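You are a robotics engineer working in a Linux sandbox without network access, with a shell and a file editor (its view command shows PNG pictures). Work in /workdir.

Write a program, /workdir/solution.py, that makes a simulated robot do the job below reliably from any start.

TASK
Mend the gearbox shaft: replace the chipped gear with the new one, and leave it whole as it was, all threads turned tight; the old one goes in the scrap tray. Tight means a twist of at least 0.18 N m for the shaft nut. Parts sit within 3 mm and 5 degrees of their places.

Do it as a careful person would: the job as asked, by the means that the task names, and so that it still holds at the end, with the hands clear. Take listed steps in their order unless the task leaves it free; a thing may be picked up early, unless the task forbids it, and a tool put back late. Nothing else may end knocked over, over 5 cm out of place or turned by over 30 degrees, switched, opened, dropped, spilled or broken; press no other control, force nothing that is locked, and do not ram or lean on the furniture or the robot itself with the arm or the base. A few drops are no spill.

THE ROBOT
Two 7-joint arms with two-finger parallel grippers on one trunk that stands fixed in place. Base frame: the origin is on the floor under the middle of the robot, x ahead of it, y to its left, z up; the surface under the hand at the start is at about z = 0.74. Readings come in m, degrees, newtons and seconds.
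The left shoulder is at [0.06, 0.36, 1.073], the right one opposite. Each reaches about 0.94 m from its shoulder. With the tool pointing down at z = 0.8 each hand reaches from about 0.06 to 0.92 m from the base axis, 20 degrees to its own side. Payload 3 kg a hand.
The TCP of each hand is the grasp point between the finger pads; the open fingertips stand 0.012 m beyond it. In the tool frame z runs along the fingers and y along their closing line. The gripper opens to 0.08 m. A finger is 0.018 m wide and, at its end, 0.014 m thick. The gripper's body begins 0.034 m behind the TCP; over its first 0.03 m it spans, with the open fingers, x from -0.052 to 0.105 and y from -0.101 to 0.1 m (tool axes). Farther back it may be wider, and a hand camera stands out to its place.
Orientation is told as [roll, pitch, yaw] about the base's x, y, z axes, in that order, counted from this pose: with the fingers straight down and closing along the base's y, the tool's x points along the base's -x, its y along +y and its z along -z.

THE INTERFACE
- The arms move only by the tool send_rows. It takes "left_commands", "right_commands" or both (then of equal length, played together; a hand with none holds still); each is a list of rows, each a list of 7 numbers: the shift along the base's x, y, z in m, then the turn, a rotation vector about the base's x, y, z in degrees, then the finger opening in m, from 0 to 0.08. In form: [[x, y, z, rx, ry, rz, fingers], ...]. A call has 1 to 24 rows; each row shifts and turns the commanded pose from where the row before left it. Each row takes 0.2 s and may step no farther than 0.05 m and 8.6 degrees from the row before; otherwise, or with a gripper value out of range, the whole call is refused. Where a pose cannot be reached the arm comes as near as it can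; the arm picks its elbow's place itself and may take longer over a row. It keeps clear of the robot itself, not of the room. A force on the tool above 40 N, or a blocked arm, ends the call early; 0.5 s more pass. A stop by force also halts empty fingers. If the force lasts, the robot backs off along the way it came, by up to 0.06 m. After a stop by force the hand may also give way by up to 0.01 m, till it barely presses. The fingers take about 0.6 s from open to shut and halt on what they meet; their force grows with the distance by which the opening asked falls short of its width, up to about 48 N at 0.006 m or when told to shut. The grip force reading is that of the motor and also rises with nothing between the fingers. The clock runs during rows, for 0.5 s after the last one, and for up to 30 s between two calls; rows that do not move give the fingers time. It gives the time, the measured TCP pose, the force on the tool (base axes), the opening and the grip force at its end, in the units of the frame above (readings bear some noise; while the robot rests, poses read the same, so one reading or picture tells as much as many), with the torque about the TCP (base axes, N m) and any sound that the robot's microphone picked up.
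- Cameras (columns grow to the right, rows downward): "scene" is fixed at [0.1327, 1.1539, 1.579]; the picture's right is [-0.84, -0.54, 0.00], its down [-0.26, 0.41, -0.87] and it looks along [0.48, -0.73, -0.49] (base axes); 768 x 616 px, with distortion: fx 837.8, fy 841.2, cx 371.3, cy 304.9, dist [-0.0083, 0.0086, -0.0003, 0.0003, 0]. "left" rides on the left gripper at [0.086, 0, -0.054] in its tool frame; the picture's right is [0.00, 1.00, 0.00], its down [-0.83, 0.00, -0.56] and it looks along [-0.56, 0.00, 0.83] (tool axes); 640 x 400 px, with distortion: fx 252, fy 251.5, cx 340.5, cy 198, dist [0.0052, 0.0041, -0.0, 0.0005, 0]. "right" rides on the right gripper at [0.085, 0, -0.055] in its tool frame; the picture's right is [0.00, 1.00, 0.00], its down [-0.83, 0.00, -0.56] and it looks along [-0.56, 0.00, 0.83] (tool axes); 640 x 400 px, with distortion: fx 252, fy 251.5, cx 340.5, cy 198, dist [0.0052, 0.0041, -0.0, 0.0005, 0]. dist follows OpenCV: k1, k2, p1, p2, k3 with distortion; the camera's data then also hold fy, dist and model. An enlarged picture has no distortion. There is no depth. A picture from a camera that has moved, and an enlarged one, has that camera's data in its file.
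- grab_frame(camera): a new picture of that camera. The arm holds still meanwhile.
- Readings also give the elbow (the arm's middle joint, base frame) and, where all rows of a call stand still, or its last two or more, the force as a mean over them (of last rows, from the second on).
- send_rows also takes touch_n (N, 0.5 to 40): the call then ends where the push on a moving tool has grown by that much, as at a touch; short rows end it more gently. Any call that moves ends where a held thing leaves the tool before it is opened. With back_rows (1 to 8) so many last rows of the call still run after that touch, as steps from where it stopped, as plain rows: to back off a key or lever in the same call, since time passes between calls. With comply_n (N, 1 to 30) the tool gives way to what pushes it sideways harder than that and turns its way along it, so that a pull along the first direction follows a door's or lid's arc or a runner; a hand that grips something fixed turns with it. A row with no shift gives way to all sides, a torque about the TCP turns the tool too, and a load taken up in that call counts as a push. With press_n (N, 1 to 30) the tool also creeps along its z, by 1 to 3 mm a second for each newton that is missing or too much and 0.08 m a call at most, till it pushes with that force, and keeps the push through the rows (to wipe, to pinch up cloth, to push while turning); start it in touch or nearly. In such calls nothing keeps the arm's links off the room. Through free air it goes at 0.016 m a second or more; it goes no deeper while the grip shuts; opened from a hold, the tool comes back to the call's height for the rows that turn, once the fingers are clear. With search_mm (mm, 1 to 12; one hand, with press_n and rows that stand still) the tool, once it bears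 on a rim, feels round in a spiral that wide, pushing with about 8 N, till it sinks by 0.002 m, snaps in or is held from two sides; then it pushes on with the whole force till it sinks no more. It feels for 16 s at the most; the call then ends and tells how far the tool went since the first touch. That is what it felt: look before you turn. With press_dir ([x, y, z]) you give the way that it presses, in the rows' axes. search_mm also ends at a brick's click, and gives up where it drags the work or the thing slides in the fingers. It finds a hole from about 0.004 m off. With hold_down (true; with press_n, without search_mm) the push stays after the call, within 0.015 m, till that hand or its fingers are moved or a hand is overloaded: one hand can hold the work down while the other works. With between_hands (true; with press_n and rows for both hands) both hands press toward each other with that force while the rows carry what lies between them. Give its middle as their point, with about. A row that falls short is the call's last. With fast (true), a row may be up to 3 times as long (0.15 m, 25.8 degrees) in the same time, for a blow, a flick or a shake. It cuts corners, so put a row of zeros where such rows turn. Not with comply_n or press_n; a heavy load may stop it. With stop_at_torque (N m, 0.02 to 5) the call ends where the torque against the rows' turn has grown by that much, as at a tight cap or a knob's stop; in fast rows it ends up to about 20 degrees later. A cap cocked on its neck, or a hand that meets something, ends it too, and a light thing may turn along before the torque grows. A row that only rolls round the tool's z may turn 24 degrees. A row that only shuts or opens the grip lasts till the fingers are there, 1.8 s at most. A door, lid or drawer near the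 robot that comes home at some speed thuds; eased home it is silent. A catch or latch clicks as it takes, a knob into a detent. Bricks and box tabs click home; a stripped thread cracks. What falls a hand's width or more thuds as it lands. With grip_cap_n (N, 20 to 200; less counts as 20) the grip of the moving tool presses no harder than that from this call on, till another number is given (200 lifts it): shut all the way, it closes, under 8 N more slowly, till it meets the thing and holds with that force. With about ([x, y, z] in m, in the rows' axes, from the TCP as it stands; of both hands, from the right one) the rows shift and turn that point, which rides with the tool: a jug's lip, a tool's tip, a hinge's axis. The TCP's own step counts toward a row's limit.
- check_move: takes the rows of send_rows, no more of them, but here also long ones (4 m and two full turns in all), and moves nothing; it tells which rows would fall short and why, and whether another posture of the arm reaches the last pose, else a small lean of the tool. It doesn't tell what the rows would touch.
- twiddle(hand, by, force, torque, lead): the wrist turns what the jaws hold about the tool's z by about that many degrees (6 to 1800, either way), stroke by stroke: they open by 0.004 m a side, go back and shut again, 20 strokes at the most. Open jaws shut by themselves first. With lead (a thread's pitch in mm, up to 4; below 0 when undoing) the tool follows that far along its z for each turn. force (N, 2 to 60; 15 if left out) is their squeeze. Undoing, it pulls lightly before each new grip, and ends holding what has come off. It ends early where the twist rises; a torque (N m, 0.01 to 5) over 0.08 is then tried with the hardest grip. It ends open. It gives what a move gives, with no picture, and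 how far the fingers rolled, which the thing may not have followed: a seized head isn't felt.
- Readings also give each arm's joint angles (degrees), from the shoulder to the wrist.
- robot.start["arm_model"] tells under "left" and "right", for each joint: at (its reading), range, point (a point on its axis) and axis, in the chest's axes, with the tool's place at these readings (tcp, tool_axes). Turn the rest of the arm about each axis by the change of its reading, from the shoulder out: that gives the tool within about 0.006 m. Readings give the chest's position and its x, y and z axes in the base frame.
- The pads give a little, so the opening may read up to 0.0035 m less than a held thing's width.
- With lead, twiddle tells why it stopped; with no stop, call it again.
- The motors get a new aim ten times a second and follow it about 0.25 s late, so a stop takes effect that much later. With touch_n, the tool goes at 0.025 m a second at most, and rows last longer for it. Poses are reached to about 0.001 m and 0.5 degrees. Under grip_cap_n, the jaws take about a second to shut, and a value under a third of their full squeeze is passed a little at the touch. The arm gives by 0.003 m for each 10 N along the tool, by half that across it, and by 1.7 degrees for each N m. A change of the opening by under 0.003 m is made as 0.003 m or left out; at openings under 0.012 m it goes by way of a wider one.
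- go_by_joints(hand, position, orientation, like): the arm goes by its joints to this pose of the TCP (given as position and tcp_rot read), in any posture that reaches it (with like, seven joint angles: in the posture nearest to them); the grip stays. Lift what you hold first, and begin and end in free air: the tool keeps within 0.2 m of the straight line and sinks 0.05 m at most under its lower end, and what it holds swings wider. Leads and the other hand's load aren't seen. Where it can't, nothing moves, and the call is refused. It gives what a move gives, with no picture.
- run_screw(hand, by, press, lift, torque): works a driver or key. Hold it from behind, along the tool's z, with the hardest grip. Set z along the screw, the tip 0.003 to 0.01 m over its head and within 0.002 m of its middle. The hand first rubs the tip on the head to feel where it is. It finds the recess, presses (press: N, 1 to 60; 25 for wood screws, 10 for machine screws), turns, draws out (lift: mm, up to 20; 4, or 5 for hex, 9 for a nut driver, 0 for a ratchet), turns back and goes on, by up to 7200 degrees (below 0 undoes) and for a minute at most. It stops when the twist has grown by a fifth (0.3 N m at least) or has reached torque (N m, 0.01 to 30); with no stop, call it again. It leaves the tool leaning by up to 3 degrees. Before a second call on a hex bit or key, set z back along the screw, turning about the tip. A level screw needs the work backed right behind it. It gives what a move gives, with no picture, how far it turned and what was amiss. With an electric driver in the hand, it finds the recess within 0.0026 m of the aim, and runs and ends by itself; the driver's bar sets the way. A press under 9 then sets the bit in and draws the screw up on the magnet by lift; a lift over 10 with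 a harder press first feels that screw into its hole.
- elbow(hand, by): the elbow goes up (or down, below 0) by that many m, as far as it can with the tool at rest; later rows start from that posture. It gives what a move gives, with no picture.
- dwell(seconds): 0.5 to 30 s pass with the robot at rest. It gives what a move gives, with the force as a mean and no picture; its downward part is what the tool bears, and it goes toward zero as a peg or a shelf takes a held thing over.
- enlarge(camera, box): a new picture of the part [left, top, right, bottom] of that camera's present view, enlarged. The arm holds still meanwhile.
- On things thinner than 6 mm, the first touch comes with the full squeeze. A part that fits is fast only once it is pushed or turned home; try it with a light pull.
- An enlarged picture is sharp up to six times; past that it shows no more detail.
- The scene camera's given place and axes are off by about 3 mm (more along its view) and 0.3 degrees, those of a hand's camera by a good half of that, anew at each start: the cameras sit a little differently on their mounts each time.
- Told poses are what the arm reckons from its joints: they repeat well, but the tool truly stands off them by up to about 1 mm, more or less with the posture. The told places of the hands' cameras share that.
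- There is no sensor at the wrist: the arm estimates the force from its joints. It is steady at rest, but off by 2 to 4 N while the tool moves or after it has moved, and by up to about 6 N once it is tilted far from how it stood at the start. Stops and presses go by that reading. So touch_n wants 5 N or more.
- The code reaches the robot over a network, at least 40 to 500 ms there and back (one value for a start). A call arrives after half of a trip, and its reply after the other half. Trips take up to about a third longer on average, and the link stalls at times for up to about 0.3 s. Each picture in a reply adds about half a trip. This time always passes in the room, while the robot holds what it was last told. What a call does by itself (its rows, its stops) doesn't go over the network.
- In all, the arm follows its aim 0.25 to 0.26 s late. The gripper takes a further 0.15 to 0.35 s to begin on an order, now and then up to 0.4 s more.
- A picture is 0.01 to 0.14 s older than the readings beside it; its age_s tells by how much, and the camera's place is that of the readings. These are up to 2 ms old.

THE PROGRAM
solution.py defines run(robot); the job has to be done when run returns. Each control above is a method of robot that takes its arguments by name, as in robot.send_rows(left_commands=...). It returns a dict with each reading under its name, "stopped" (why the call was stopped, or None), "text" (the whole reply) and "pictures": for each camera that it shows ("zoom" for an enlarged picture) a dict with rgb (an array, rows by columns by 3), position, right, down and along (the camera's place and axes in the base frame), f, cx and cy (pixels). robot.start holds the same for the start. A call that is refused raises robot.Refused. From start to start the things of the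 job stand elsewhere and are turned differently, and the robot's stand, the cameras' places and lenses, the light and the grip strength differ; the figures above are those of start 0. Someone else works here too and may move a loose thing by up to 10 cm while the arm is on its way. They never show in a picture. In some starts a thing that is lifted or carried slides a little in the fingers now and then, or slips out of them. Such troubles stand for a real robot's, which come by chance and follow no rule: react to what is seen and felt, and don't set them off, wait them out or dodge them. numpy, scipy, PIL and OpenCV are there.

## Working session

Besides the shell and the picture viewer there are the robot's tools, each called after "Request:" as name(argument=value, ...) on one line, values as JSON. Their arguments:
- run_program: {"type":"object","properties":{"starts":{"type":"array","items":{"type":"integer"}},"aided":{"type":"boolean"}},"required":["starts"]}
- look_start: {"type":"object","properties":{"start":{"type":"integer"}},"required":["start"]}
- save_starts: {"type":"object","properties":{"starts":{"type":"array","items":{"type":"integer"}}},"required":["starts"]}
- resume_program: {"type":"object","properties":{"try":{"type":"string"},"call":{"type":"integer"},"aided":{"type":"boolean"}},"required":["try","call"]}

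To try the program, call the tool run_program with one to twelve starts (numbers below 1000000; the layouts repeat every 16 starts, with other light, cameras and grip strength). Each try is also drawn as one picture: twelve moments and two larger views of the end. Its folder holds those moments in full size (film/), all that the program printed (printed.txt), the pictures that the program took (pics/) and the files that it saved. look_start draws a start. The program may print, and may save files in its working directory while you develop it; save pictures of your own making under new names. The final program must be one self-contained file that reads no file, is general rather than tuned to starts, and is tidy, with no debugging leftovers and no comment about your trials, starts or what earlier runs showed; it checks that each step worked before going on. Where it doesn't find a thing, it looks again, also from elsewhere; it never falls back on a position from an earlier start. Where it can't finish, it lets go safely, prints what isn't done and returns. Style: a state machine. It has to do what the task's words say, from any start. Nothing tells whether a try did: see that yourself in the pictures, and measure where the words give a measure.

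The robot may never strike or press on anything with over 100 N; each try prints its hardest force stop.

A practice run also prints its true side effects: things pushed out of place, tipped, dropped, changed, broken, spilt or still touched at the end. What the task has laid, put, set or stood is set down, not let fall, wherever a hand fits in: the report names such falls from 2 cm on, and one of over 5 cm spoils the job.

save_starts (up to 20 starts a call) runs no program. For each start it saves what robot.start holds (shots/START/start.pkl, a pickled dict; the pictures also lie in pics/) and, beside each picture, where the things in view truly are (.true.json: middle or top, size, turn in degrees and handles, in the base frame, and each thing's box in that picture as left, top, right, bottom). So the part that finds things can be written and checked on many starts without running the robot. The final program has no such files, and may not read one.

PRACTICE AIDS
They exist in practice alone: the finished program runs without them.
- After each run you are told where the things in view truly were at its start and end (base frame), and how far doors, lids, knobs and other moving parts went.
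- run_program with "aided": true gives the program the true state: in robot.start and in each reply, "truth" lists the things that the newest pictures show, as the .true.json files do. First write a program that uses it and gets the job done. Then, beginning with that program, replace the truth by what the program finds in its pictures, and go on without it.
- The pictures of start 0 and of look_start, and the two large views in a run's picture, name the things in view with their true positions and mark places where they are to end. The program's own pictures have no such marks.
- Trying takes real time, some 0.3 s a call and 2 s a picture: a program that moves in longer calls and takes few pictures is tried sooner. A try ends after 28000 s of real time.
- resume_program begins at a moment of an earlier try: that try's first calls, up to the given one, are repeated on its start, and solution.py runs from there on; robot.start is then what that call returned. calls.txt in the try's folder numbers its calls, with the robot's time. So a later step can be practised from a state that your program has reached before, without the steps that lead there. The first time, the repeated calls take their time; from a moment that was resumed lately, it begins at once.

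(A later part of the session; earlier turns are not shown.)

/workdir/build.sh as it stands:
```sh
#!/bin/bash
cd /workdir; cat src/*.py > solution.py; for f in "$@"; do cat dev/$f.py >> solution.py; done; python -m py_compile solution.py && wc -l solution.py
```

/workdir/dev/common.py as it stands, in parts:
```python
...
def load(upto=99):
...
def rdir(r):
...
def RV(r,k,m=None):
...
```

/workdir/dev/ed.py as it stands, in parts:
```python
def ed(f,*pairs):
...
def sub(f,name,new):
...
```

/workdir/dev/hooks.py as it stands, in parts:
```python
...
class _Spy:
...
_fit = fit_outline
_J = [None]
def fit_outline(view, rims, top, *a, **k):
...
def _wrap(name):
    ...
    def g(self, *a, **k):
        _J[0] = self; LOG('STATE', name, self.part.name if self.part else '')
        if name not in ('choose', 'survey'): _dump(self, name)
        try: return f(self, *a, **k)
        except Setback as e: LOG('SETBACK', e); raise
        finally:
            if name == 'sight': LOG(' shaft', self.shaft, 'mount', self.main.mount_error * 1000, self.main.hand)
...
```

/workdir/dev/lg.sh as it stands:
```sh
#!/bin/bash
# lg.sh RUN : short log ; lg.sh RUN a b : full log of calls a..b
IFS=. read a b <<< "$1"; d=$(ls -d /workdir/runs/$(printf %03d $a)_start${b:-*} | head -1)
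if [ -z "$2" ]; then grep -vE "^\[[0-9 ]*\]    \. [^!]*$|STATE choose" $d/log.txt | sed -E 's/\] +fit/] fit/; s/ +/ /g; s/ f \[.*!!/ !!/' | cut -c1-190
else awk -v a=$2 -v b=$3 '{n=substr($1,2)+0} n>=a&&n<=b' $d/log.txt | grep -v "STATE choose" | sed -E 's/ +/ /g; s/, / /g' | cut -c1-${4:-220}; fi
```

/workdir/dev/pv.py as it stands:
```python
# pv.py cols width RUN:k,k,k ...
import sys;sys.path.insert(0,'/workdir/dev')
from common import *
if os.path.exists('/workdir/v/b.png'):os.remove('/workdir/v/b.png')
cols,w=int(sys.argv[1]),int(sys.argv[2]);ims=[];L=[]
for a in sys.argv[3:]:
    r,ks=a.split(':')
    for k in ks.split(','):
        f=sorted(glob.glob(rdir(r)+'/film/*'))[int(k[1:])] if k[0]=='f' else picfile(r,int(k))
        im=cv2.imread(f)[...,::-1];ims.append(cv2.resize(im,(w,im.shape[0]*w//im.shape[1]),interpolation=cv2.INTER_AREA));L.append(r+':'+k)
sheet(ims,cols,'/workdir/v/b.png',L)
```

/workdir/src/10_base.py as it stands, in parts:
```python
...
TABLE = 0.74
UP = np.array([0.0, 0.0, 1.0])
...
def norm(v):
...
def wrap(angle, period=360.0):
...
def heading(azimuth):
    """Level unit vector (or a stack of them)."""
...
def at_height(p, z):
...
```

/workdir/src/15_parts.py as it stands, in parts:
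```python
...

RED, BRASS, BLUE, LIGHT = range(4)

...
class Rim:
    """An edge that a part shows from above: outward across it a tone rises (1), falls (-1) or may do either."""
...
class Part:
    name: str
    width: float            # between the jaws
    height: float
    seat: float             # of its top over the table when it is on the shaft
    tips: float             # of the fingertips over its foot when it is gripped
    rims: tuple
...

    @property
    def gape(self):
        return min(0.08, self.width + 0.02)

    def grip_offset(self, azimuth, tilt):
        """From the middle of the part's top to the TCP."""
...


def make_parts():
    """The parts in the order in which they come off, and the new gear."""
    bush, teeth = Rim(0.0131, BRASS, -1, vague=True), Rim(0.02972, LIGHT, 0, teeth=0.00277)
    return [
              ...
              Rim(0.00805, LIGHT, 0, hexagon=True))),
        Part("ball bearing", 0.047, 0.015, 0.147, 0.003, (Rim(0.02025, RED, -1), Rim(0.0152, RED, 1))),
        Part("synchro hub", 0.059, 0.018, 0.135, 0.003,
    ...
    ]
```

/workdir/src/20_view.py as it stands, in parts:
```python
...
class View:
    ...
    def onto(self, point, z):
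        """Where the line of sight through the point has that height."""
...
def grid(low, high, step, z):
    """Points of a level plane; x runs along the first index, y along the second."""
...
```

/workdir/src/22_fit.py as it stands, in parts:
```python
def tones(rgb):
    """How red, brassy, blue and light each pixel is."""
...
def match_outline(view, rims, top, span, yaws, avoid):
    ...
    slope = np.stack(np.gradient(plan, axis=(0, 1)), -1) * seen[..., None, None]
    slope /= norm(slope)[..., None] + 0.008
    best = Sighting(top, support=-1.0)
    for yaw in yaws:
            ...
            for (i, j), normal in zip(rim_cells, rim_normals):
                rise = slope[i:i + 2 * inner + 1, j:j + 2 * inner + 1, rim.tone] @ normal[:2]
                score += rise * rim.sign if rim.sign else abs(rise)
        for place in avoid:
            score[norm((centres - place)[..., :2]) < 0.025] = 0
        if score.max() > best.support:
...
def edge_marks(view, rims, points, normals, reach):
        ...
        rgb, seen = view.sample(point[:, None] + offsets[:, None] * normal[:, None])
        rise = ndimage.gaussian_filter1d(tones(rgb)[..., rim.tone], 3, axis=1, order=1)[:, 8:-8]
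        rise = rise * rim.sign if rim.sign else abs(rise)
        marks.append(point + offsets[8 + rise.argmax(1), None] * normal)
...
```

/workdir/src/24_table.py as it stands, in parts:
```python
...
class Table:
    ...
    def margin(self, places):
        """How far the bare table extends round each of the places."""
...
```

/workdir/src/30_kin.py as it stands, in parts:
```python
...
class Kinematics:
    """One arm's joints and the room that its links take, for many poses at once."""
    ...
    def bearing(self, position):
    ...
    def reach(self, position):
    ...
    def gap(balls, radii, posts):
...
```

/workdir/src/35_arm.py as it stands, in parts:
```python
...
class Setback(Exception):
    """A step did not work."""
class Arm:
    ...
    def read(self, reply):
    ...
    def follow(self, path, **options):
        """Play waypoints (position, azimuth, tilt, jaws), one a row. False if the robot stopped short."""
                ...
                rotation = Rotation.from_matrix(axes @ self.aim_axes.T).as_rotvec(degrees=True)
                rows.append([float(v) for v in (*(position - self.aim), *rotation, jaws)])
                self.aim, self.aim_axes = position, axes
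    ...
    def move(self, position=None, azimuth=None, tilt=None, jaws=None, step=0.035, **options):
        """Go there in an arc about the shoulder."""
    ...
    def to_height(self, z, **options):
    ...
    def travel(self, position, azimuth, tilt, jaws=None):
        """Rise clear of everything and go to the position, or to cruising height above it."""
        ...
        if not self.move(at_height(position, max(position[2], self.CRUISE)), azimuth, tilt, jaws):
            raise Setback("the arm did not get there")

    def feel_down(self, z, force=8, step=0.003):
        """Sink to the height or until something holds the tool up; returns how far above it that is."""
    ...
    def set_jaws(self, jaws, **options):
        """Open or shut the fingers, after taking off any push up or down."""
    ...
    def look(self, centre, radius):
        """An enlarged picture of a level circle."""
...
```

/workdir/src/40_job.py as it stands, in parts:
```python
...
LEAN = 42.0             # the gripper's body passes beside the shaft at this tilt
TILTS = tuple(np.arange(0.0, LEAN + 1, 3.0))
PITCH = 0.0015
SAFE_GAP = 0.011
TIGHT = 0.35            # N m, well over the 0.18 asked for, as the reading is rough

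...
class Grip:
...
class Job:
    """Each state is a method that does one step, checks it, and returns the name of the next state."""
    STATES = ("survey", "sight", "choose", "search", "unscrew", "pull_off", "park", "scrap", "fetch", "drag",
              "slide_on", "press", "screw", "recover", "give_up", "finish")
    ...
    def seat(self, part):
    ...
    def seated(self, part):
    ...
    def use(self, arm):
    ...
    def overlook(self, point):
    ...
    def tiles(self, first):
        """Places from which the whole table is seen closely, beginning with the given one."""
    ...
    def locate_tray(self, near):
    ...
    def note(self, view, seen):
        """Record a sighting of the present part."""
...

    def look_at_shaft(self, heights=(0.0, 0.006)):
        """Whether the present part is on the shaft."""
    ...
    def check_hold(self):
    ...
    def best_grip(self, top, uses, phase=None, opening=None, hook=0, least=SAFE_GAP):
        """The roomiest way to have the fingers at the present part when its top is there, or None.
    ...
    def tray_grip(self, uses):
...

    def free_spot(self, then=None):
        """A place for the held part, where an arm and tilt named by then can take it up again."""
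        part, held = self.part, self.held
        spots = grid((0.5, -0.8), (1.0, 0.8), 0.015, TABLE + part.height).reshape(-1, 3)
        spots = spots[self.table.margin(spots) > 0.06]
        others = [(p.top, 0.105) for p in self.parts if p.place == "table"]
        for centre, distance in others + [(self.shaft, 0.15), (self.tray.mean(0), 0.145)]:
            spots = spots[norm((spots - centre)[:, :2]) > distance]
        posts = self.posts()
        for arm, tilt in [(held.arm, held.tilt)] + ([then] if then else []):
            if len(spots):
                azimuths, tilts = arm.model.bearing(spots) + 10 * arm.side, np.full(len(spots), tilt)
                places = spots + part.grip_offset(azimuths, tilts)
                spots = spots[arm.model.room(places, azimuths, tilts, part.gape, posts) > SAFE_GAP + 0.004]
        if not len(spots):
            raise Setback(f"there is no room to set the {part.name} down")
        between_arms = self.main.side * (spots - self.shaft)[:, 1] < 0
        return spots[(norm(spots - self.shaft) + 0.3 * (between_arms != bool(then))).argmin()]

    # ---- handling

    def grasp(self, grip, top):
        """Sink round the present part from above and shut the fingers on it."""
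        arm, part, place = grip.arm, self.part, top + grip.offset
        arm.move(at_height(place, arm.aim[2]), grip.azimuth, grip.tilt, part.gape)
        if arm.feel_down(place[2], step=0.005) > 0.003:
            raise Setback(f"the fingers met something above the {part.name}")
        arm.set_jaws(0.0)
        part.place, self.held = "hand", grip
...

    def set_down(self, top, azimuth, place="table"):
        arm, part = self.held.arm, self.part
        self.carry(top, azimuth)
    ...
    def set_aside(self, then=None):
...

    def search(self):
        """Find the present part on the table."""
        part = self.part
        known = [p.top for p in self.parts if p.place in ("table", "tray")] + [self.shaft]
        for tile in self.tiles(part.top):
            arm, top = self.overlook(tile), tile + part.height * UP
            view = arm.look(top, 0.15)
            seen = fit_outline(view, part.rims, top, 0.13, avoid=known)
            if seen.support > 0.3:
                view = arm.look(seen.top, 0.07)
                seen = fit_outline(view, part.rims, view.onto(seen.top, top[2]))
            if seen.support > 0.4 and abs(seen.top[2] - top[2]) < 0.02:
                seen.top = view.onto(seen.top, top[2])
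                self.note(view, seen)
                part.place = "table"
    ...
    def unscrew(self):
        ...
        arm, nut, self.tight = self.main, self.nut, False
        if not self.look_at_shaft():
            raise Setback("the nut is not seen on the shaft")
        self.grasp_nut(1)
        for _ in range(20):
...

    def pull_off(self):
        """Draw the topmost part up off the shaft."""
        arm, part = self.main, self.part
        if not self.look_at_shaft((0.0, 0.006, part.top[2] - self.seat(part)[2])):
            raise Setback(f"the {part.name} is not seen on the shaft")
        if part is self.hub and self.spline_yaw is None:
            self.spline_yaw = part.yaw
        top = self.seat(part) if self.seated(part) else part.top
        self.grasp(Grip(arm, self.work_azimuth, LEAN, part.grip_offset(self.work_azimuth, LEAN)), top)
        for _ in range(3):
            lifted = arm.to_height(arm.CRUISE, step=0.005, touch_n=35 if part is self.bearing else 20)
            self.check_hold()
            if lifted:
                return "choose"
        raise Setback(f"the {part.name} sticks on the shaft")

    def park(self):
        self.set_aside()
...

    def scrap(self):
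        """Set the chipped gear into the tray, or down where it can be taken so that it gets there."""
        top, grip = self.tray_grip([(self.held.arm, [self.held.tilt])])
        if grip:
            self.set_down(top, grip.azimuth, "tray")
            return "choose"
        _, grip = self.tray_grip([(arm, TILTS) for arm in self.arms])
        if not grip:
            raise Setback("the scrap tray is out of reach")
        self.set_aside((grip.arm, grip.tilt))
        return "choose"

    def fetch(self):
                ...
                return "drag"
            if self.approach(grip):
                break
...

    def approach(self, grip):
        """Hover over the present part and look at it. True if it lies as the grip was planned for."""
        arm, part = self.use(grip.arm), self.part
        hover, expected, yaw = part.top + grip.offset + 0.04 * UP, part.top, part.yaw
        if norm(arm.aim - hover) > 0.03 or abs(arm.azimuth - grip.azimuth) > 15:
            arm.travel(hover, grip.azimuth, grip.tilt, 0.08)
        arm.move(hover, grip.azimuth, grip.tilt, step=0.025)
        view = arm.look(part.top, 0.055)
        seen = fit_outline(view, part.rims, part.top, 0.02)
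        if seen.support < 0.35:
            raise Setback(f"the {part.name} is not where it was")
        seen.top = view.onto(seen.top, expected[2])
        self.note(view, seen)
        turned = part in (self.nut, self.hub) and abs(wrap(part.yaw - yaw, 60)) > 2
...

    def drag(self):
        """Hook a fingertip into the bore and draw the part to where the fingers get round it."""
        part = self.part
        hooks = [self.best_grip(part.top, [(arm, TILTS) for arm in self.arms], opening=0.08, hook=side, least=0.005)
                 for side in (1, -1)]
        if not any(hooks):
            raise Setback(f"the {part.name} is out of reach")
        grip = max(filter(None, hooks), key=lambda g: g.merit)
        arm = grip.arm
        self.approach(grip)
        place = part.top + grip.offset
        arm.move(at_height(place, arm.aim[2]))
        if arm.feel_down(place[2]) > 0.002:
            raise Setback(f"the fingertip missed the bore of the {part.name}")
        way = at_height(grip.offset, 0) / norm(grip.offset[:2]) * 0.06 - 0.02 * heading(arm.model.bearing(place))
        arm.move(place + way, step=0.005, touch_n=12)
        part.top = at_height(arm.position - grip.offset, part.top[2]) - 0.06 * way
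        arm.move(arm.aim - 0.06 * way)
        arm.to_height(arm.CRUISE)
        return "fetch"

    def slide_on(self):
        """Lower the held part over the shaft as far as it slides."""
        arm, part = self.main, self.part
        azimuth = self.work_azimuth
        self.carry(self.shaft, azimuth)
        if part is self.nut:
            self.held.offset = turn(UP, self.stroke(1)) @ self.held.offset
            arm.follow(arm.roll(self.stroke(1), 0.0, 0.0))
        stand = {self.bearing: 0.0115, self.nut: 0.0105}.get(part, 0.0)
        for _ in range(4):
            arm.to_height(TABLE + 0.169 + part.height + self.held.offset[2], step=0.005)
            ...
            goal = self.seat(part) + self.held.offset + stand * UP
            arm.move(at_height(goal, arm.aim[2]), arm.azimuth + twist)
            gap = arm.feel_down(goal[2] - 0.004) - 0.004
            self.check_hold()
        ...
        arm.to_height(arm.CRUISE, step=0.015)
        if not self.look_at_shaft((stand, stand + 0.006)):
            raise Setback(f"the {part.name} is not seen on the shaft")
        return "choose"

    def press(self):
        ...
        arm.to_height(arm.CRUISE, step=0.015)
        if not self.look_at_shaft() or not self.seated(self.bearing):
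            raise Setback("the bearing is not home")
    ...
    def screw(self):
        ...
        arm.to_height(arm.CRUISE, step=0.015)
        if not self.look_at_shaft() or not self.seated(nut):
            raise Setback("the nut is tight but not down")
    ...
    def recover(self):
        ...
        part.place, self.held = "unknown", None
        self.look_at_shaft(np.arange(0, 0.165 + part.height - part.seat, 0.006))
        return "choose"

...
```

View /workdir/v/b.png

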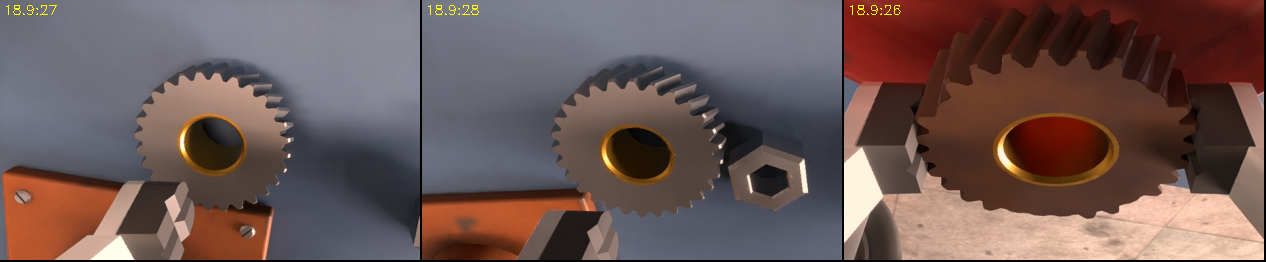

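```bash
cd /workdir && python - <<'E'
import sys;sys.path.insert(0,'/workdir/dev')
from ed import *
sub(35,'set_jaws','''
    def settle(self, place):
        """Take out what the tool still stands off the place."""
        if norm(place - self.position) > 0.0008:
            self.move(self.aim + place - self.position)

    def let_go(self, jaws):
        """Open the fingers, after taking off any push up or down."""
        easy = at_height(self.aim, self.position[2])
        self.follow([(easy, self.azimuth, self.tilt, opening) for opening in (self.jaws, jaws)])
''')
p='/workdir/src/40_job.py';s=open(p).read();s=s.replace('arm.set_jaws(0.0)','arm.settle(place)\n        arm.move(jaws=0.0)').replace('set_jaws','let_go');open(p,'w').write(s)
ed(15,'0.015, 0.147, 0.003,','0.015, 0.147, 0.0055,')
ed(35,'''            raise Setback("the arm did not get there")''','''            raise Setback("the arm stopped on its way")''')
ed(40,"if arm.feel_down(place[2], step=0.005) > 0.003:","if arm.feel_down(place[2], step=0.005) > 0.004:")
sub(40,'look_at_shaft','''
    def look_at_shaft(self):
        """See the height and turn of the present part, one of the upper ones on the shaft."""
        arm, part = self.use(self.main), self.part
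        arm.travel(self.shaft - 0.022 * heading(self.work_azimuth), self.work_azimuth, LEAN, 0.08)
        top = at_height(self.shaft, part.top[2])
        view = arm.look(top, 0.05)
        seen = fit_outline(view, part.rims, top, 0.005, (0.0, -0.005, 0.005))
        if seen.support < 0.4:
            raise Setback(f"the {part.name} is not seen on the shaft")
        self.note(view, seen)

    def feel_shaft(self):
        """Sink the fingertips beside the shaft onto the stack; True if the present part is on it."""
        arm, part = self.use(self.main), self.part
        under = max([p.top[2] for p in self.parts if p.place == "shaft" and p is not part] + [TABLE + BARE_SEAT])
        arm.travel(self.shaft - 0.004 * heading(self.work_azimuth), self.work_azimuth, LEAN,
                   0.022 if part is self.nut else 0.028)
        rise = arm.feel_down(under + 0.015 - 0.003) - 0.003
        arm.to_height(arm.CRUISE, step=0.015)
        if rise > 0.005:
            part.place, part.top = "shaft", at_height(self.shaft, under + rise)
        return rise > 0.005

    def look_on_table(self, arm, near, span):
        """Look for the present part within the span of that place, lying on the table or on something."""
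        part = self.part
        twins = [p.top for p in self.parts if p is not part and p.rims == part.rims and p.place != "unknown"]
        view = arm.look(near, span + 0.035)
        blur = 0.025 * (view.eye[2] - near[2])
        seen = fit_outline(view, part.rims, near, span, (0.0, blur, 2 * blur if span > 0.05 else -blur),
                           avoid=twins + [view.onto(self.shaft - 0.05 * UP, near[2])])
        if seen.support < (0.4 if span > 0.05 else 0.5) or seen.weakest < 0.25:
            return False
        if seen.top[2] < TABLE + part.height + 0.001 + blur / 2:
            seen.top = view.onto(seen.top, TABLE + part.height)
        self.note(view, seen)
        return True
''')
sub(40,'search','''
    def search(self):
        """Find the present part on the table or in the tray."""
        part = self.part
        for tile in self.tiles(part.top):
            arm = self.overlook(tile)
            if self.look_on_table(arm, tile + part.height * UP, 0.12) and self.look_on_table(arm, part.top, 0.03):
                scrapped = part is self.old and cv2.pointPolygonTest(np.float32(self.tray[:, :2]), part.top[:2], 1) > 0.02
                part.place = "tray" if scrapped else "table"
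                self.table.clear(part.top, 0.045)
                return "choose"
        print(f"the {part.name} is not to be found")
        return "give_up"
''')
sub(40,'approach','''
    def approach(self, grip):
        """Hover over the present part and look at it. True if it lies as the grip was planned for."""
        arm, part = self.use(grip.arm), self.part
        hover, expected, yaw = part.top + grip.offset + 0.04 * UP, part.top, part.yaw
        if norm(arm.aim - hover) > 0.03 or abs(arm.azimuth - grip.azimuth) > 15:
            arm.travel(hover, grip.azimuth, grip.tilt, 0.08)
        arm.move(hover, grip.azimuth, grip.tilt, step=0.025)
        if not self.look_on_table(arm, part.top, 0.02):
            raise Setback(f"the {part.name} is not where it was")
        turned = part in (self.nut, self.hub) and abs(wrap(part.yaw - yaw, 60)) > 2
        return norm(part.top - expected) < 0.004 and not turned
''')
sub(40,'pull_off','''
    def pull_off(self):
        """Draw the topmost part up off the shaft."""
        arm, part = self.use(self.main), self.part
        if part is self.hub and self.spline_yaw is None:
            self.look_at_shaft()
            self.spline_yaw = part.yaw
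        grip = Grip(arm, self.work_azimuth, LEAN, part.grip_offset(self.work_azimuth, LEAN))
        arm.travel(self.shaft + grip.offset, grip.azimuth, LEAN, part.gape)
        self.grasp(grip, self.seat(part) if self.seated(part) else part.top)
        for _ in range(3):
            lifted = arm.to_height(arm.CRUISE, step=0.005, touch_n=35 if part is self.bearing else 20)
            self.check_hold()
            if lifted:
                return "choose"
        raise Setback(f"the {part.name} sticks on the shaft")
''')
sub(40,'free_spot','''
    def free_spot(self, then=None):
        """A place for the held part, where an arm and tilt named by then can take it up again.

        Parts that come off first go farthest, so that none is carried over another.
        """
        part, held = self.part, self.held
        spots = grid((0.5, -0.8), (1.0, 0.8), 0.015, TABLE + part.height).reshape(-1, 3)
        spots = spots[self.table.margin(spots) > 0.06]
        others = [(p.top, SPACING) for p in self.parts if p.place == "table"]
        for centre, distance in others + [(self.shaft, 0.15), (self.tray.mean(0), 0.145)]:
            spots = spots[norm((spots - centre)[:, :2]) > distance]
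        posts = self.posts()
        for arm, tilt in [(held.arm, held.tilt)] + ([then] if then else []):
            if len(spots):
                azimuths, tilts = arm.model.bearing(spots) + 10 * arm.side, np.full(len(spots), tilt)
                places = spots + part.grip_offset(azimuths, tilts)
                spots = spots[arm.model.room(places, azimuths, tilts, part.gape, posts) > SAFE_GAP + 0.004]
        if not len(spots):
            raise Setback(f"there is no room to set the {part.name} down")
        between_arms = self.main.side * (spots - self.shaft)[:, 1] < 0
        unwanted = ~between_arms if then else between_arms | (norm(spots - self.new.top) < 0.16)
        spots = spots[np.argsort(norm(spots - self.shaft) + 0.3 * unwanted)]
        for _ in range(sum(p.place == "shaft" for p in self.parts[:5]) * (self.old.place == "shaft")):
            farther = spots[norm(spots - spots[0]) > SPACING]
            spots = farther if len(farther) else spots
        return spots[0]
''')
sub(40,'scrap','''
    def scrap(self):
        """Set the chipped gear into the tray, or down where it can be taken so that it gets there."""
        top, grip = self.tray_grip([(self.held.arm, [self.held.tilt])])
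        if grip:
            self.set_down(top, grip.azimuth, 0.006)
            self.locate_tray(top)
            return "search"
        self.set_aside(self.final_hold())
        return "choose"
''')
ed(40,'''    def set_down(self, top, azimuth, place="table"):
''','''    def set_down(self, top, azimuth, play=0.02):
''','''        arm.let_go(part.gape if place == "table" else part.width + 0.006)
        part.place, part.top, self.held = place, top, None''','''        arm.let_go(part.width + play)
        part.place, part.top, self.held = "table", top, None''',
'''        part = self.part
        if part is self.old:
            goal = self.tray_grip([(arm, TILTS) for arm in self.arms])[1]
            then = goal.arm, goal.tilt
        else:
            then = self.main, 0.0 if part is self.nut else LEAN
''','''        part, then = self.part, self.final_hold()
''','''    def free_spot(''','''    def final_hold(self):
        """The arm and tilt with which the present part gets to where it belongs."""
        if self.part is not self.old:
            return self.main, 0.0 if self.part is self.nut else LEAN
        _, grip = self.tray_grip([(arm, TILTS) for arm in self.arms])
        if not grip:
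            raise Setback("the scrap tray is out of reach")
        return grip.arm, grip.tilt

    def free_spot(''','''SAFE_GAP = 0.011
''','''BARE_SEAT = 0.069       # height of what stays on the shaft
SAFE_GAP = 0.011
SPACING = 0.105         # between parts on the table
''','''        if not self.look_at_shaft():
            raise Setback("the nut is not seen on the shaft")
''','''        self.look_at_shaft()
''','''        if not self.look_at_shaft((stand, stand + 0.006)):
            raise Setback(f"the {part.name} is not seen on the shaft")
''','','''        if not self.look_at_shaft() or not self.seated(self.bearing):''','''        self.bearing.top = self.seat(self.bearing) + 0.003 * UP
        self.look_at_shaft()
        if not self.seated(self.bearing):''','''        if not self.look_at_shaft() or not self.seated(nut):''','''        self.look_at_shaft()
        if not self.seated(nut):''','''            arm.move(at_height(goal, arm.aim[2]), arm.azimuth + twist)
''','''            arm.move(arm.aim + at_height(goal - arm.position, 0), arm.azimuth + twist)
''','''        self.look_at_shaft(np.arange(0, 0.165 + part.height - part.seat, 0.006))
''','''        if norm((part.top - self.shaft)[:2]) < 0.05:
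            self.feel_shaft()
''')
ed(15,"        return min(0.08, self.width + 0.02)","        return self.width + 0.02")
ed(35,"rows.append([float(v) for v in (*(position - self.aim), *rotation, jaws)])","rows.append([float(v) for v in (*(position - self.aim), *rotation, min(jaws, 0.08))])")
sub(40,'drag','''
    def drag(self):
        """Hook a fingertip into the bore and draw the part to where the fingers get round it."""
        part, posts = self.part, self.posts()
        hooks = [self.best_grip(part.top, [(arm, TILTS) for arm in self.arms], opening=0.08, hook=side, least=0.005)
                 for side in (1, -1)]
        if not any(hooks):
            raise Setback(f"the {part.name} is out of reach")
        grip = max(filter(None, hooks), key=lambda g: g.merit)
        arm = grip.arm
        self.approach(grip)
        place = part.top + grip.offset
        ways = heading(np.arange(0, 360, 20.0))[:, None] * np.linspace(0.01, 0.07, 7)[:, None]
        ends = (at_height(part.top, TABLE) + ways).reshape(-1, 3)
        clear = Kinematics.gap(ends[:, None], part.width / 2, posts)
        room = arm.model.room(place + ways.reshape(-1, 3), np.full(len(ends), grip.azimuth),
                              np.full(len(ends), grip.tilt), 0.08, posts)
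        passable = ((room > 0.004) & (clear > min(0, clear[::7].max() - 0.004))).reshape(ways.shape[:2]).cumprod(1)
        merit = np.minimum(np.minimum(clear, self.table.margin(ends) - 0.02), 0.06) - 0.3 * abs(arm.model.reach(ends) - 0.75)
        if not passable.any():
            raise Setback(f"the {part.name} is hemmed in")
        way = ways.reshape(-1, 3)[(merit + passable.ravel()).argmax()]
        arm.settle(at_height(place, arm.position[2]))
        arm.feel_down(place[2] - 0.001)
        arm.move(arm.aim + way, step=0.005, touch_n=12)
        part.top = at_height(arm.position - grip.offset, TABLE + part.height) - 0.05 * way
        arm.move(arm.aim - 0.05 * way)
        arm.to_height(arm.CRUISE)
        self.setbacks += 1
        return "fetch"
''')
E
./build.sh hooks
```

```text
1198 solution.py
```

Request:
run_program(starts=[0,9], aided=true)

```text
start 0: the program ran to its end; ended at 248 s after 120 calls; force stops 0; side effects: none; picture: runs/019_start0/film.png
truly, at the start (base frame, m): large gear middle [0.77, 0.17, 0.778], turned -90.0 degrees; synchro hub middle [0.77, 0.17, 0.795], turned -90.0 degrees; brass synchro ring middle [0.77, 0.17, 0.805], turned -90.0 degrees; new gear middle [0.766, 0.011, 0.751], turned -121.0 degrees; black spacer middle [0.77, 0.17, 0.831], turned -90.0 degrees; small gear middle [0.77, 0.17, 0.849], turned -90.0 degrees; synchro hub middle [0.77, 0.17, 0.866], turned -90.0 degrees; ball bearing middle [0.77, 0.17, 0.88], turned -90.0 degrees; shaft nut middle [0.77, 0.17, 0.895], turned -90.0 degrees; chipped gear middle [0.77, 0.17, 0.813], turned -90.0 degrees; scrap tray top [0.82, -0.13, 0.744], turned -90.0 degrees; scrap tray middle [0.82, -0.13, 0.755], turned -90.0 degrees
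truly, at the end (base frame, m): large gear middle [0.77, 0.17, 0.778], turned -90.0 degrees; brass synchro ring middle [0.77, 0.17, 0.785], turned -90.0 degrees; synchro hub middle [0.77, 0.17, 0.795], turned -90.0 degrees; brass synchro ring middle [0.77, 0.17, 0.805], turned -90.0 degrees; new gear middle [0.766, 0.011, 0.751], turned -121.0 degrees; black spacer middle [0.77, 0.17, 0.831], turned -90.0 degrees; small gear middle [0.77, 0.17, 0.849], turned -90.0 degrees; synchro hub middle [0.77, 0.17, 0.866], turned -90.0 degrees; ball bearing middle [0.77, 0.17, 0.88], turned -90.0 degrees; shaft nut middle [0.763, 0.431, 0.746], turned 73.0 degrees; chipped gear middle [0.77, 0.17, 0.813], turned -90.0 degrees; scrap tray top [0.82, -0.13, 0.744], turned -90.0 degrees; top left locker door middle [0.804, -0.651, 1.357], turned to 0.0 degrees (shut 0.0, open 105.0)
truly, parts that move: top left locker door turns from 0 (shut) to 105 (open) degrees: 0 at the start, 0 to 0 on the way, 0 at the end
park: the arm stopped on its way
the shaft nut is not to be found
Not done: the shaft nut is not in its place; the new gear is not in its place; the chipped gear is not in the scrap tray; the nut has not been tightened
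calls 120 sim 248 real 246

start 9: the program ran to its end; ended at 401 s after 203 calls; force stops 0; side effects: none; picture: runs/019_start9/film.png
truly, at the start (base frame, m): large gear middle [0.77, -0.03, 0.778], turned -90.0 degrees; brass synchro ring middle [0.77, -0.03, 0.785], turned -90.0 degrees; synchro hub middle [0.77, -0.03, 0.795], turned -90.0 degrees; brass synchro ring middle [0.77, -0.03, 0.805], turned -90.0 degrees; new gear middle [0.858, -0.064, 0.751], turned -120.0 degrees; black spacer middle [0.77, -0.03, 0.831], turned -90.0 degrees; small gear middle [0.77, -0.03, 0.849], turned -90.0 degrees; brass synchro ring middle [0.77, -0.03, 0.856], turned -90.0 degrees; synchro hub middle [0.77, -0.03, 0.866], turned -90.0 degrees; ball bearing middle [0.77, -0.03, 0.88], turned -90.0 degrees; shaft nut middle [0.77, -0.03, 0.895], turned -90.0 degrees; chipped gear middle [0.77, -0.03, 0.813], turned -90.0 degrees; scrap tray top [0.655, -0.175, 0.744], turned -115.0 degrees; scrap tray middle [0.655, -0.175, 0.755], turned -115.0 degrees
truly, at the end (base frame, m): large gear middle [0.77, -0.03, 0.778], turned -90.0 degrees; brass synchro ring middle [0.77, -0.03, 0.785], turned -90.0 degrees; synchro hub middle [0.77, -0.03, 0.795], turned -90.0 degrees; brass synchro ring middle [0.77, -0.03, 0.805], turned -90.0 degrees; new gear middle [0.858, -0.064, 0.751], turned -120.0 degrees; black spacer middle [0.845, -0.23, 0.747], turned -105.0 degrees; small gear middle [0.935, -0.41, 0.751], turned -118.0 degrees; brass synchro ring middle [0.935, -0.41, 0.758], turned -118.0 degrees; synchro hub middle [0.846, -0.484, 0.749], turned -124.0 degrees; ball bearing middle [0.86, -0.335, 0.747], turned -113.0 degrees;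 shaft nut middle [0.769, -0.41, 0.746], turned -104.0 degrees; chipped gear middle [0.652, -0.175, 0.755], turned -88.0 degrees; scrap tray top [0.655, -0.175, 0.744], turned -115.0 degrees
truly, parts that move: top left locker door turns from 0 (shut) to 105 (open) degrees: 0 at the start, 0 to 0 on the way, 0 at the end
the chipped gear is not to be found
Not done: the shaft nut is not in its place; the ball bearing is not in its place; the synchro hub is not in its place; the small gear is not in its place; the spacer is not in its place; the new gear is not in its place; the chipped gear is not in the scrap tray; the nut has not been tightened
calls 203 sim 401 real 405
```

```bash
cd /workdir && dev/lg.sh 19.0 | awk '/STATE park/{p=1} p' | head -10;  dev/lg.sh 19.9 | awk '/STATE scrap/{p=1} p' | head -14; python dev/pv.py 2 640 19.0:17,18 19.9:25,26
```

```text
[84 149] STATE park shaft nut
[86 156] . l 8 d [-14.8 70.3 2.5] -55.0 p [0.7592 0.4424 0.9387] !! heard: thud stopped in row 7 (left hand): the held thing left the tool; the commanded pose is now the measured one
[86 156] SETBACK the arm stopped on its way
[86 156] STATE recover shaft nut
[88 159] STATE search shaft nut
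[90 161] fit #17 shaft nut [0.763 0.4303 0.7544] moved [ 3.8 -12.1 1.4] yaw 13.6 sup 0.51/0.21 ERR [ 0. -0.7 1.4] yaw 73.0 tilt 0
[92 166] fit #18 shaft nut [0.7628 0.4304 0.7535] moved [102.8 30.4 0.5] yaw 13.4 sup 0.46/0.05 ERR [-0.2 -0.6 0.5] yaw 73.0 tilt 0
[94 170] fit #19 shaft nut [0.7636 0.4306 0.7536] moved [-96.4 30.6 0.6] yaw 12.7 sup 0.38/0.20 ERR [ 0.6 -0.4 0.6] yaw 73.0 tilt 0
[96 175] fit #20 shaft nut [0.5451 0.6621 0.7892] moved [-114.9 62.1 36.2] yaw 17.0 sup 0.07/0.02 ERR [-217.9 231.1 36.2] yaw 73.0 tilt 0
[98 181] fit #21 shaft nut [0.881 0.5252 0.7813] moved [ 21. -74.8 28.3] yaw 14.9 sup 0.33/0.32 ERR [118. 94.2 28.3] yaw 73.0 tilt 0
[142 273] STATE scrap chipped gear
[145 277] fit #20 chipped gear [0.6352 0.0409 0.8019] moved [-0.1 -0.4 -0.8] yaw 6.4 sup 0.56/0.14 ERR [-0.8 0.9 -1.1] yaw -81.0 tilt 0
[149 284] STATE fetch chipped gear
[152 289] fit #21 chipped gear [0.6355 0.0406 0.7618] moved [ 0.5 0.6 -0.5] yaw 3.2 sup 0.77/0.73 ERR [-0.5 0.6 -0.2] yaw -80.0 tilt 0
[157 297] STATE scrap chipped gear
[160 300] fit #22 chipped gear [ 0.6513 -0.1742 0.8074] moved [-0.5 -0.1 -0. ] yaw 8.0 sup 0.79/0.66 ERR [-0.7 0.8 0.4] yaw -88.0 tilt 0
[166 310] STATE search chipped gear
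[168 311] fit #24 chipped gear [ 0.6506 -0.1728 0.7791] moved [-1.3 2.2 16.8] yaw 11.2 sup 0.26/0.12 ERR [-1.4 2.2 13.1] yaw -88.0 tilt 0
[170 314] fit #25 chipped gear [ 0.6513 -0.1758 0.7703] moved [-8.7 24.2 8. ] yaw 4.8 sup 0.32/0.20 ERR [-0.7 -0.8 4.3] yaw -88.0 tilt 0
[172 318] fit #26 chipped gear [ 0.764 -0.0251 0.7856] moved [104. -25.1 23.3] yaw 9.6 sup 0.19/0.16 ERR [112. 149.9 19.6] yaw -88.0 tilt 0
[174 322] fit #27 chipped gear [ 0.8111 -0.0891 0.7842] moved [-48.9 110.9 21.9] yaw 6.4 sup 0.11/0.05 ERR [159.1 85.9 18.2] yaw -88.0 tilt 0
[176 327] fit #28 chipped gear [ 0.7605 -0.4105 0.782 ] moved [100.5 -10.5 19.7] yaw 8.0 sup 0.00/0.00 ERR [ 108.5 -235.5 16. ] yaw -88.0 tilt 0
[179 335] fit #29 chipped gear [ 0.7668 -0.02 0.7684] moved [-93.2 -20. 6.1] yaw 4.8 sup 0.21/0.18 ERR [114.8 155. 2.4] yaw -88.0 tilt 0
[182 345] fit #30 chipped gear [ 0.9415 -0.4096 0.7315] moved [ 81.5 -9.6 -30.8] yaw 8.0 sup 0.41/0.29 ERR [ 289.5 -234.6 -34.5] yaw -88.0 tilt 0
```

View /workdir/v/b.png

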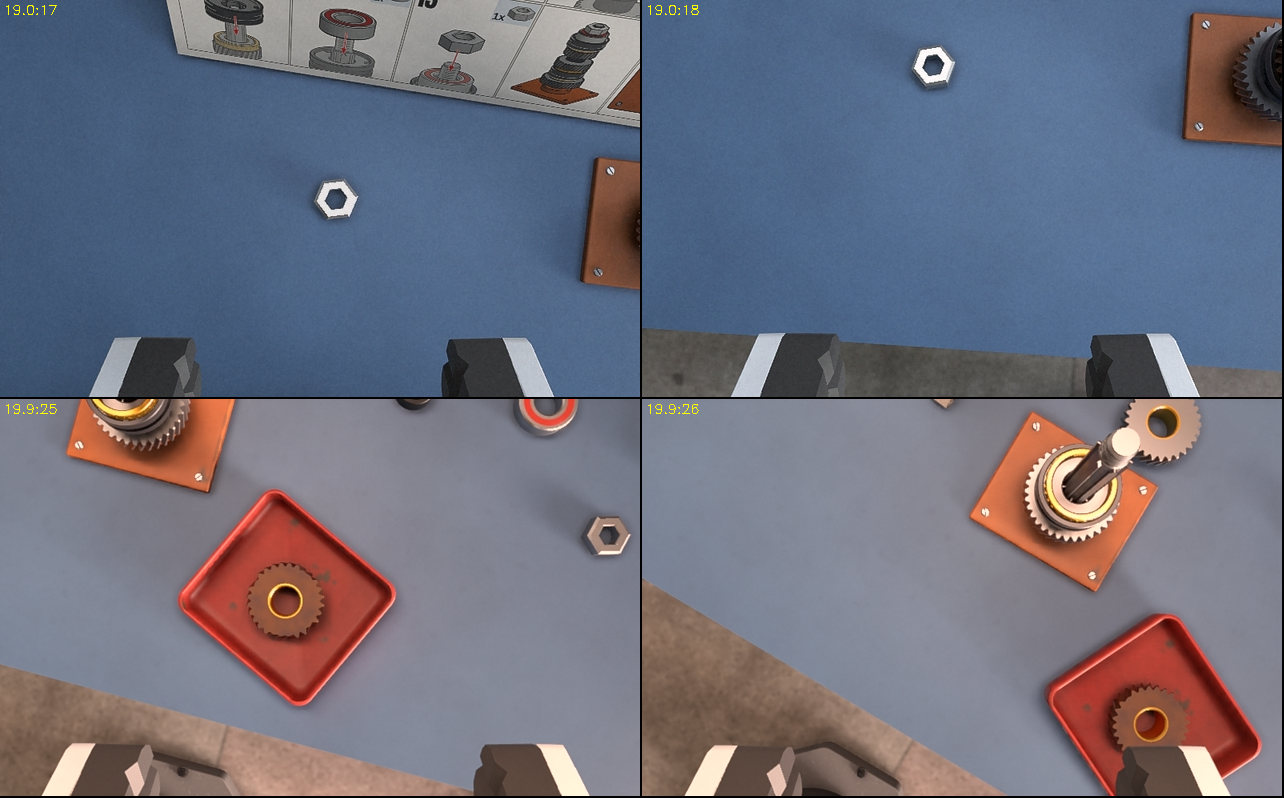

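```bash
cd /workdir && python - <<'E'
import sys;sys.path.insert(0,'/workdir/dev')
from ed import *
ed(15,"RED, BRASS, BLUE, LIGHT = range(4)","RED, BRASS, BLUE, LIGHT, ANY = range(5)","Rim(0.02972, LIGHT, 0,","Rim(0.02972, ANY, 0,")
ed(22,"""    slope /= norm(slope)[..., None] + 0.008
""","""    slope = np.concatenate([slope, np.take_along_axis(slope, norm(slope).argmax(2)[..., None, None], 2)], 2)
    slope = np.moveaxis(slope / (norm(slope)[..., None] + 0.008), 2, 0).copy()
""","""                rise = slope[i:i + 2 * inner + 1, j:j + 2 * inner + 1, rim.tone] @ normal[:2]
""","""                rise = slope[rim.tone, i:i + 2 * inner + 1, j:j + 2 * inner + 1] @ np.float32(normal[:2])
""","""        rise = ndimage.gaussian_filter1d(tones(rgb)[..., rim.tone], 3, axis=1, order=1)[:, 8:-8]
""","""        rise = ndimage.gaussian_filter1d(tones(rgb), 3, axis=1, order=1)[:, 8:-8]
        rise = np.dstack([rise, abs(rise).max(2)])[..., rim.tone]
""")
ed('/workdir/dev/hooks.py',"    return s\ndef _wrap","""    with open('fits.txt', 'a') as f: print(repr(dict(k=_p[1], name=name, eye=view.eye.tolist(), top=top.tolist(), a=[np.array(x).tolist() for x in a], truth=t if t and t['n'] == _n[0] else None, state=_J[1], held=bool(_J[0].held))), file=f)
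    return s\ndef _wrap""","_J = [None]","_J = [None, None]","_J[0] = self;","_J[:] = self, name;")
E
cat > dev/t1.py <<'E'
import sys;sys.path.insert(0,'dev')
from common import *
load()
import time
P={p.name:p for p in make_parts()}
for r in ('18.0','18.9','19.0','19.9'):
    for l in open(rdir(r)+'/log.txt'):
        m=re.search(r'fit #(\d+) (new gear|chipped gear) \[(.*?)\] moved \[(.*?)\].*sup (\S+) ERR \[(.*?)\]',l)
        if not m: continue
        k=int(m[1]);res=np.array(m[3].split(),float);mv=np.array(m[4].split(),float)/1e3;err=np.array(m[6].split(),float)/1e3
        tr=res-err;top=res-mv
        if norm((tr-top)[:2])>.12:continue
        v=RV(r,k);t=time.time();s=fit_outline(v,P[m[2]].rims,top,.12 if v.focus[0]<700 and v.eye[2]>1.1 else .02,(0,))
        print(r,k,m[2],'was',m[5],(err*1e3).round(1),'now',f'{s.support:.2f}/{s.weakest:.2f}',((s.top-tr)*1e3).round(1),f'{time.time()-t:.1f}s f={v.focus[0]:.0f}')
E
python dev/t1.py
```

```text
18.0 14 new gear was 0.66/0.64 [-0.2  0.3  0.8] now 0.67/0.66 [-0.2  0.3  1.1] 0.3s f=523
18.0 15 new gear was 0.86/0.82 [-0.6 -0.1 -2.1] now 0.85/0.82 [-0.6 -0.1 -2.1] 0.1s f=1122
18.9 11 new gear was 0.48/0.27 [-0.6  1.4  3.9] now 0.46/0.25 [-0.6  1.3  3.6] 0.2s f=517
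18.9 12 new gear was 0.88/0.84 [ 0.8  0.5 -1.4] now 0.88/0.84 [ 0.8  0.5 -1.4] 0.0s f=1109
18.9 23 chipped gear was 0.36/0.32 [-0.9  1.6 -0.2] now 0.41/0.36 [-0.2  0.8 -2.2] 0.1s f=883
18.9 24 chipped gear was 0.86/0.71 [0.4 1.1 0.4] now 0.88/0.77 [0.3 1.1 0.2] 0.0s f=471
18.9 25 chipped gear was 0.76/0.71 [-0.3  0.5 -0.2] now 0.80/0.77 [-0.4  0.5 -0.6] 0.0s f=577
18.9 26 chipped gear was 0.82/0.68 [-0.   0.6 -0.4] now 0.83/0.70 [-0.   0.6 -0.4] 0.1s f=673
18.9 27 new gear was 0.91/0.82 [-0.2  1.1 -0.6] now 0.92/0.84 [-0.1  1.  -0.3] 0.0s f=561
18.9 28 new gear was 0.93/0.86 [-0.3  1.1 -0.6] now 0.96/0.91 [-0.3  1.1 -0.7] 0.0s f=594
19.0 14 new gear was 0.75/0.70 [-0.1 -0.1  0.8] now 0.71/0.70 [-0.1 -0.1  1. ] 0.3s f=505
19.0 15 new gear was 0.87/0.84 [-0.7 -0.  -2.2] now 0.87/0.84 [-0.7 -0.  -2.2] 0.0s f=1203
19.9 11 new gear was 0.52/0.27 [-0.3  1.1  3. ] now 0.49/0.27 [-0.3  1.1  3. ] 0.2s f=504
19.9 12 new gear was 0.87/0.82 [ 0.9  0.4 -1.4] now 0.87/0.82 [ 0.9  0.4 -1.3] 0.0s f=1203
19.9 20 chipped gear was 0.56/0.14 [-0.8  0.9 -1.1] now 0.88/0.75 [-0.4  1.   0.4] 0.0s f=471
19.9 21 chipped gear was 0.77/0.73 [-0.5  0.6 -0.2] now 0.76/0.73 [-0.6  0.6 -0.3] 0.1s f=584
19.9 22 chipped gear was 0.79/0.66 [-0.7  0.8  0.4] now 0.78/0.64 [-0.7  0.8  0.4] 0.0s f=676
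19.9 24 chipped gear was 0.26/0.12 [-1.4  2.2 13.1] now 0.36/0.21 [-0.8 -0.8  9.6] 0.3s f=504
19.9 25 chipped gear was 0.32/0.20 [-0.7 -0.8  4.3] now 0.40/0.30 [-0.6 -1.2 12.6] 0.3s f=504
```

```bash
cd /workdir && python - <<'E'
import sys;sys.path.insert(0,'/workdir/dev')
from ed import *
ed(22,"score[norm((centres - place)[..., :2]) < 0.025] = 0","score[norm(centres - view.onto(place, top[2])) < 0.02] = 0")
sub(40,'look_on_table','''
    def look_on_table(self, arm, near):
        """Look closely for the present part near that place, lying on the table or on something."""
        part, view = self.part, arm.look(near, 0.055)
        doubt = 0.025 * (view.eye[2] - near[2])
        seen = fit_outline(view, part.rims, near, 0.02, (0.0, doubt, -doubt))
        if seen.support < 0.5 or seen.weakest < 0.3:
            return False
        if seen.top[2] < TABLE + part.height + 0.001 + doubt / 2:
            seen.top = view.onto(seen.top, TABLE + part.height)
        self.note(view, seen)
        return True
''')
sub(40,'search','''
    def search(self):
        """Find the present part on the table or in the tray."""
        part = self.part
        alike = [p.top for p in self.parts if p is not part and p.rims == part.rims and p.place != "unknown"]
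        for tile in self.tiles(part.top):
            arm, near = self.overlook(tile), tile + (part.height + 0.01) * UP
            view, tried = arm.look(near, 0.155), alike + [self.stack_top()]
            for _ in range(3):
                guess = fit_outline(view, part.rims, near, 0.12, (-0.01, 0.0, 0.01), avoid=tried)
                tried.append(guess.top)
                if guess.support > 0.2 and self.look_on_table(arm, view.onto(guess.top, near[2])):
                    inside = cv2.pointPolygonTest(np.float32(self.tray[:, :2]), part.top[:2], True) > 0.02
                    part.place = "tray" if part is self.old and inside else "table"
                    self.table.clear(part.top, 0.045)
                    return "choose"
        print(f"the {part.name} is not to be found")
        return "give_up"
''')
ed(40,"""        under = max([p.top[2] for p in self.parts if p.place == "shaft" and p is not part] + [TABLE + BARE_SEAT])
""","""        under = self.stack_top()[2]
""","""    @property
    def work_azimuth""","""    def stack_top(self):
        \"\"\"The top of what is on the shaft under the present part.\"\"\"
        tops = [p.top[2] for p in self.parts if p.place == "shaft" and p is not self.part]
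        return at_height(self.shaft, max(tops + [TABLE + BARE_SEAT]))

    @property
    def work_azimuth""")
E
./build.sh hooks
```

```text
1208 solution.py
```

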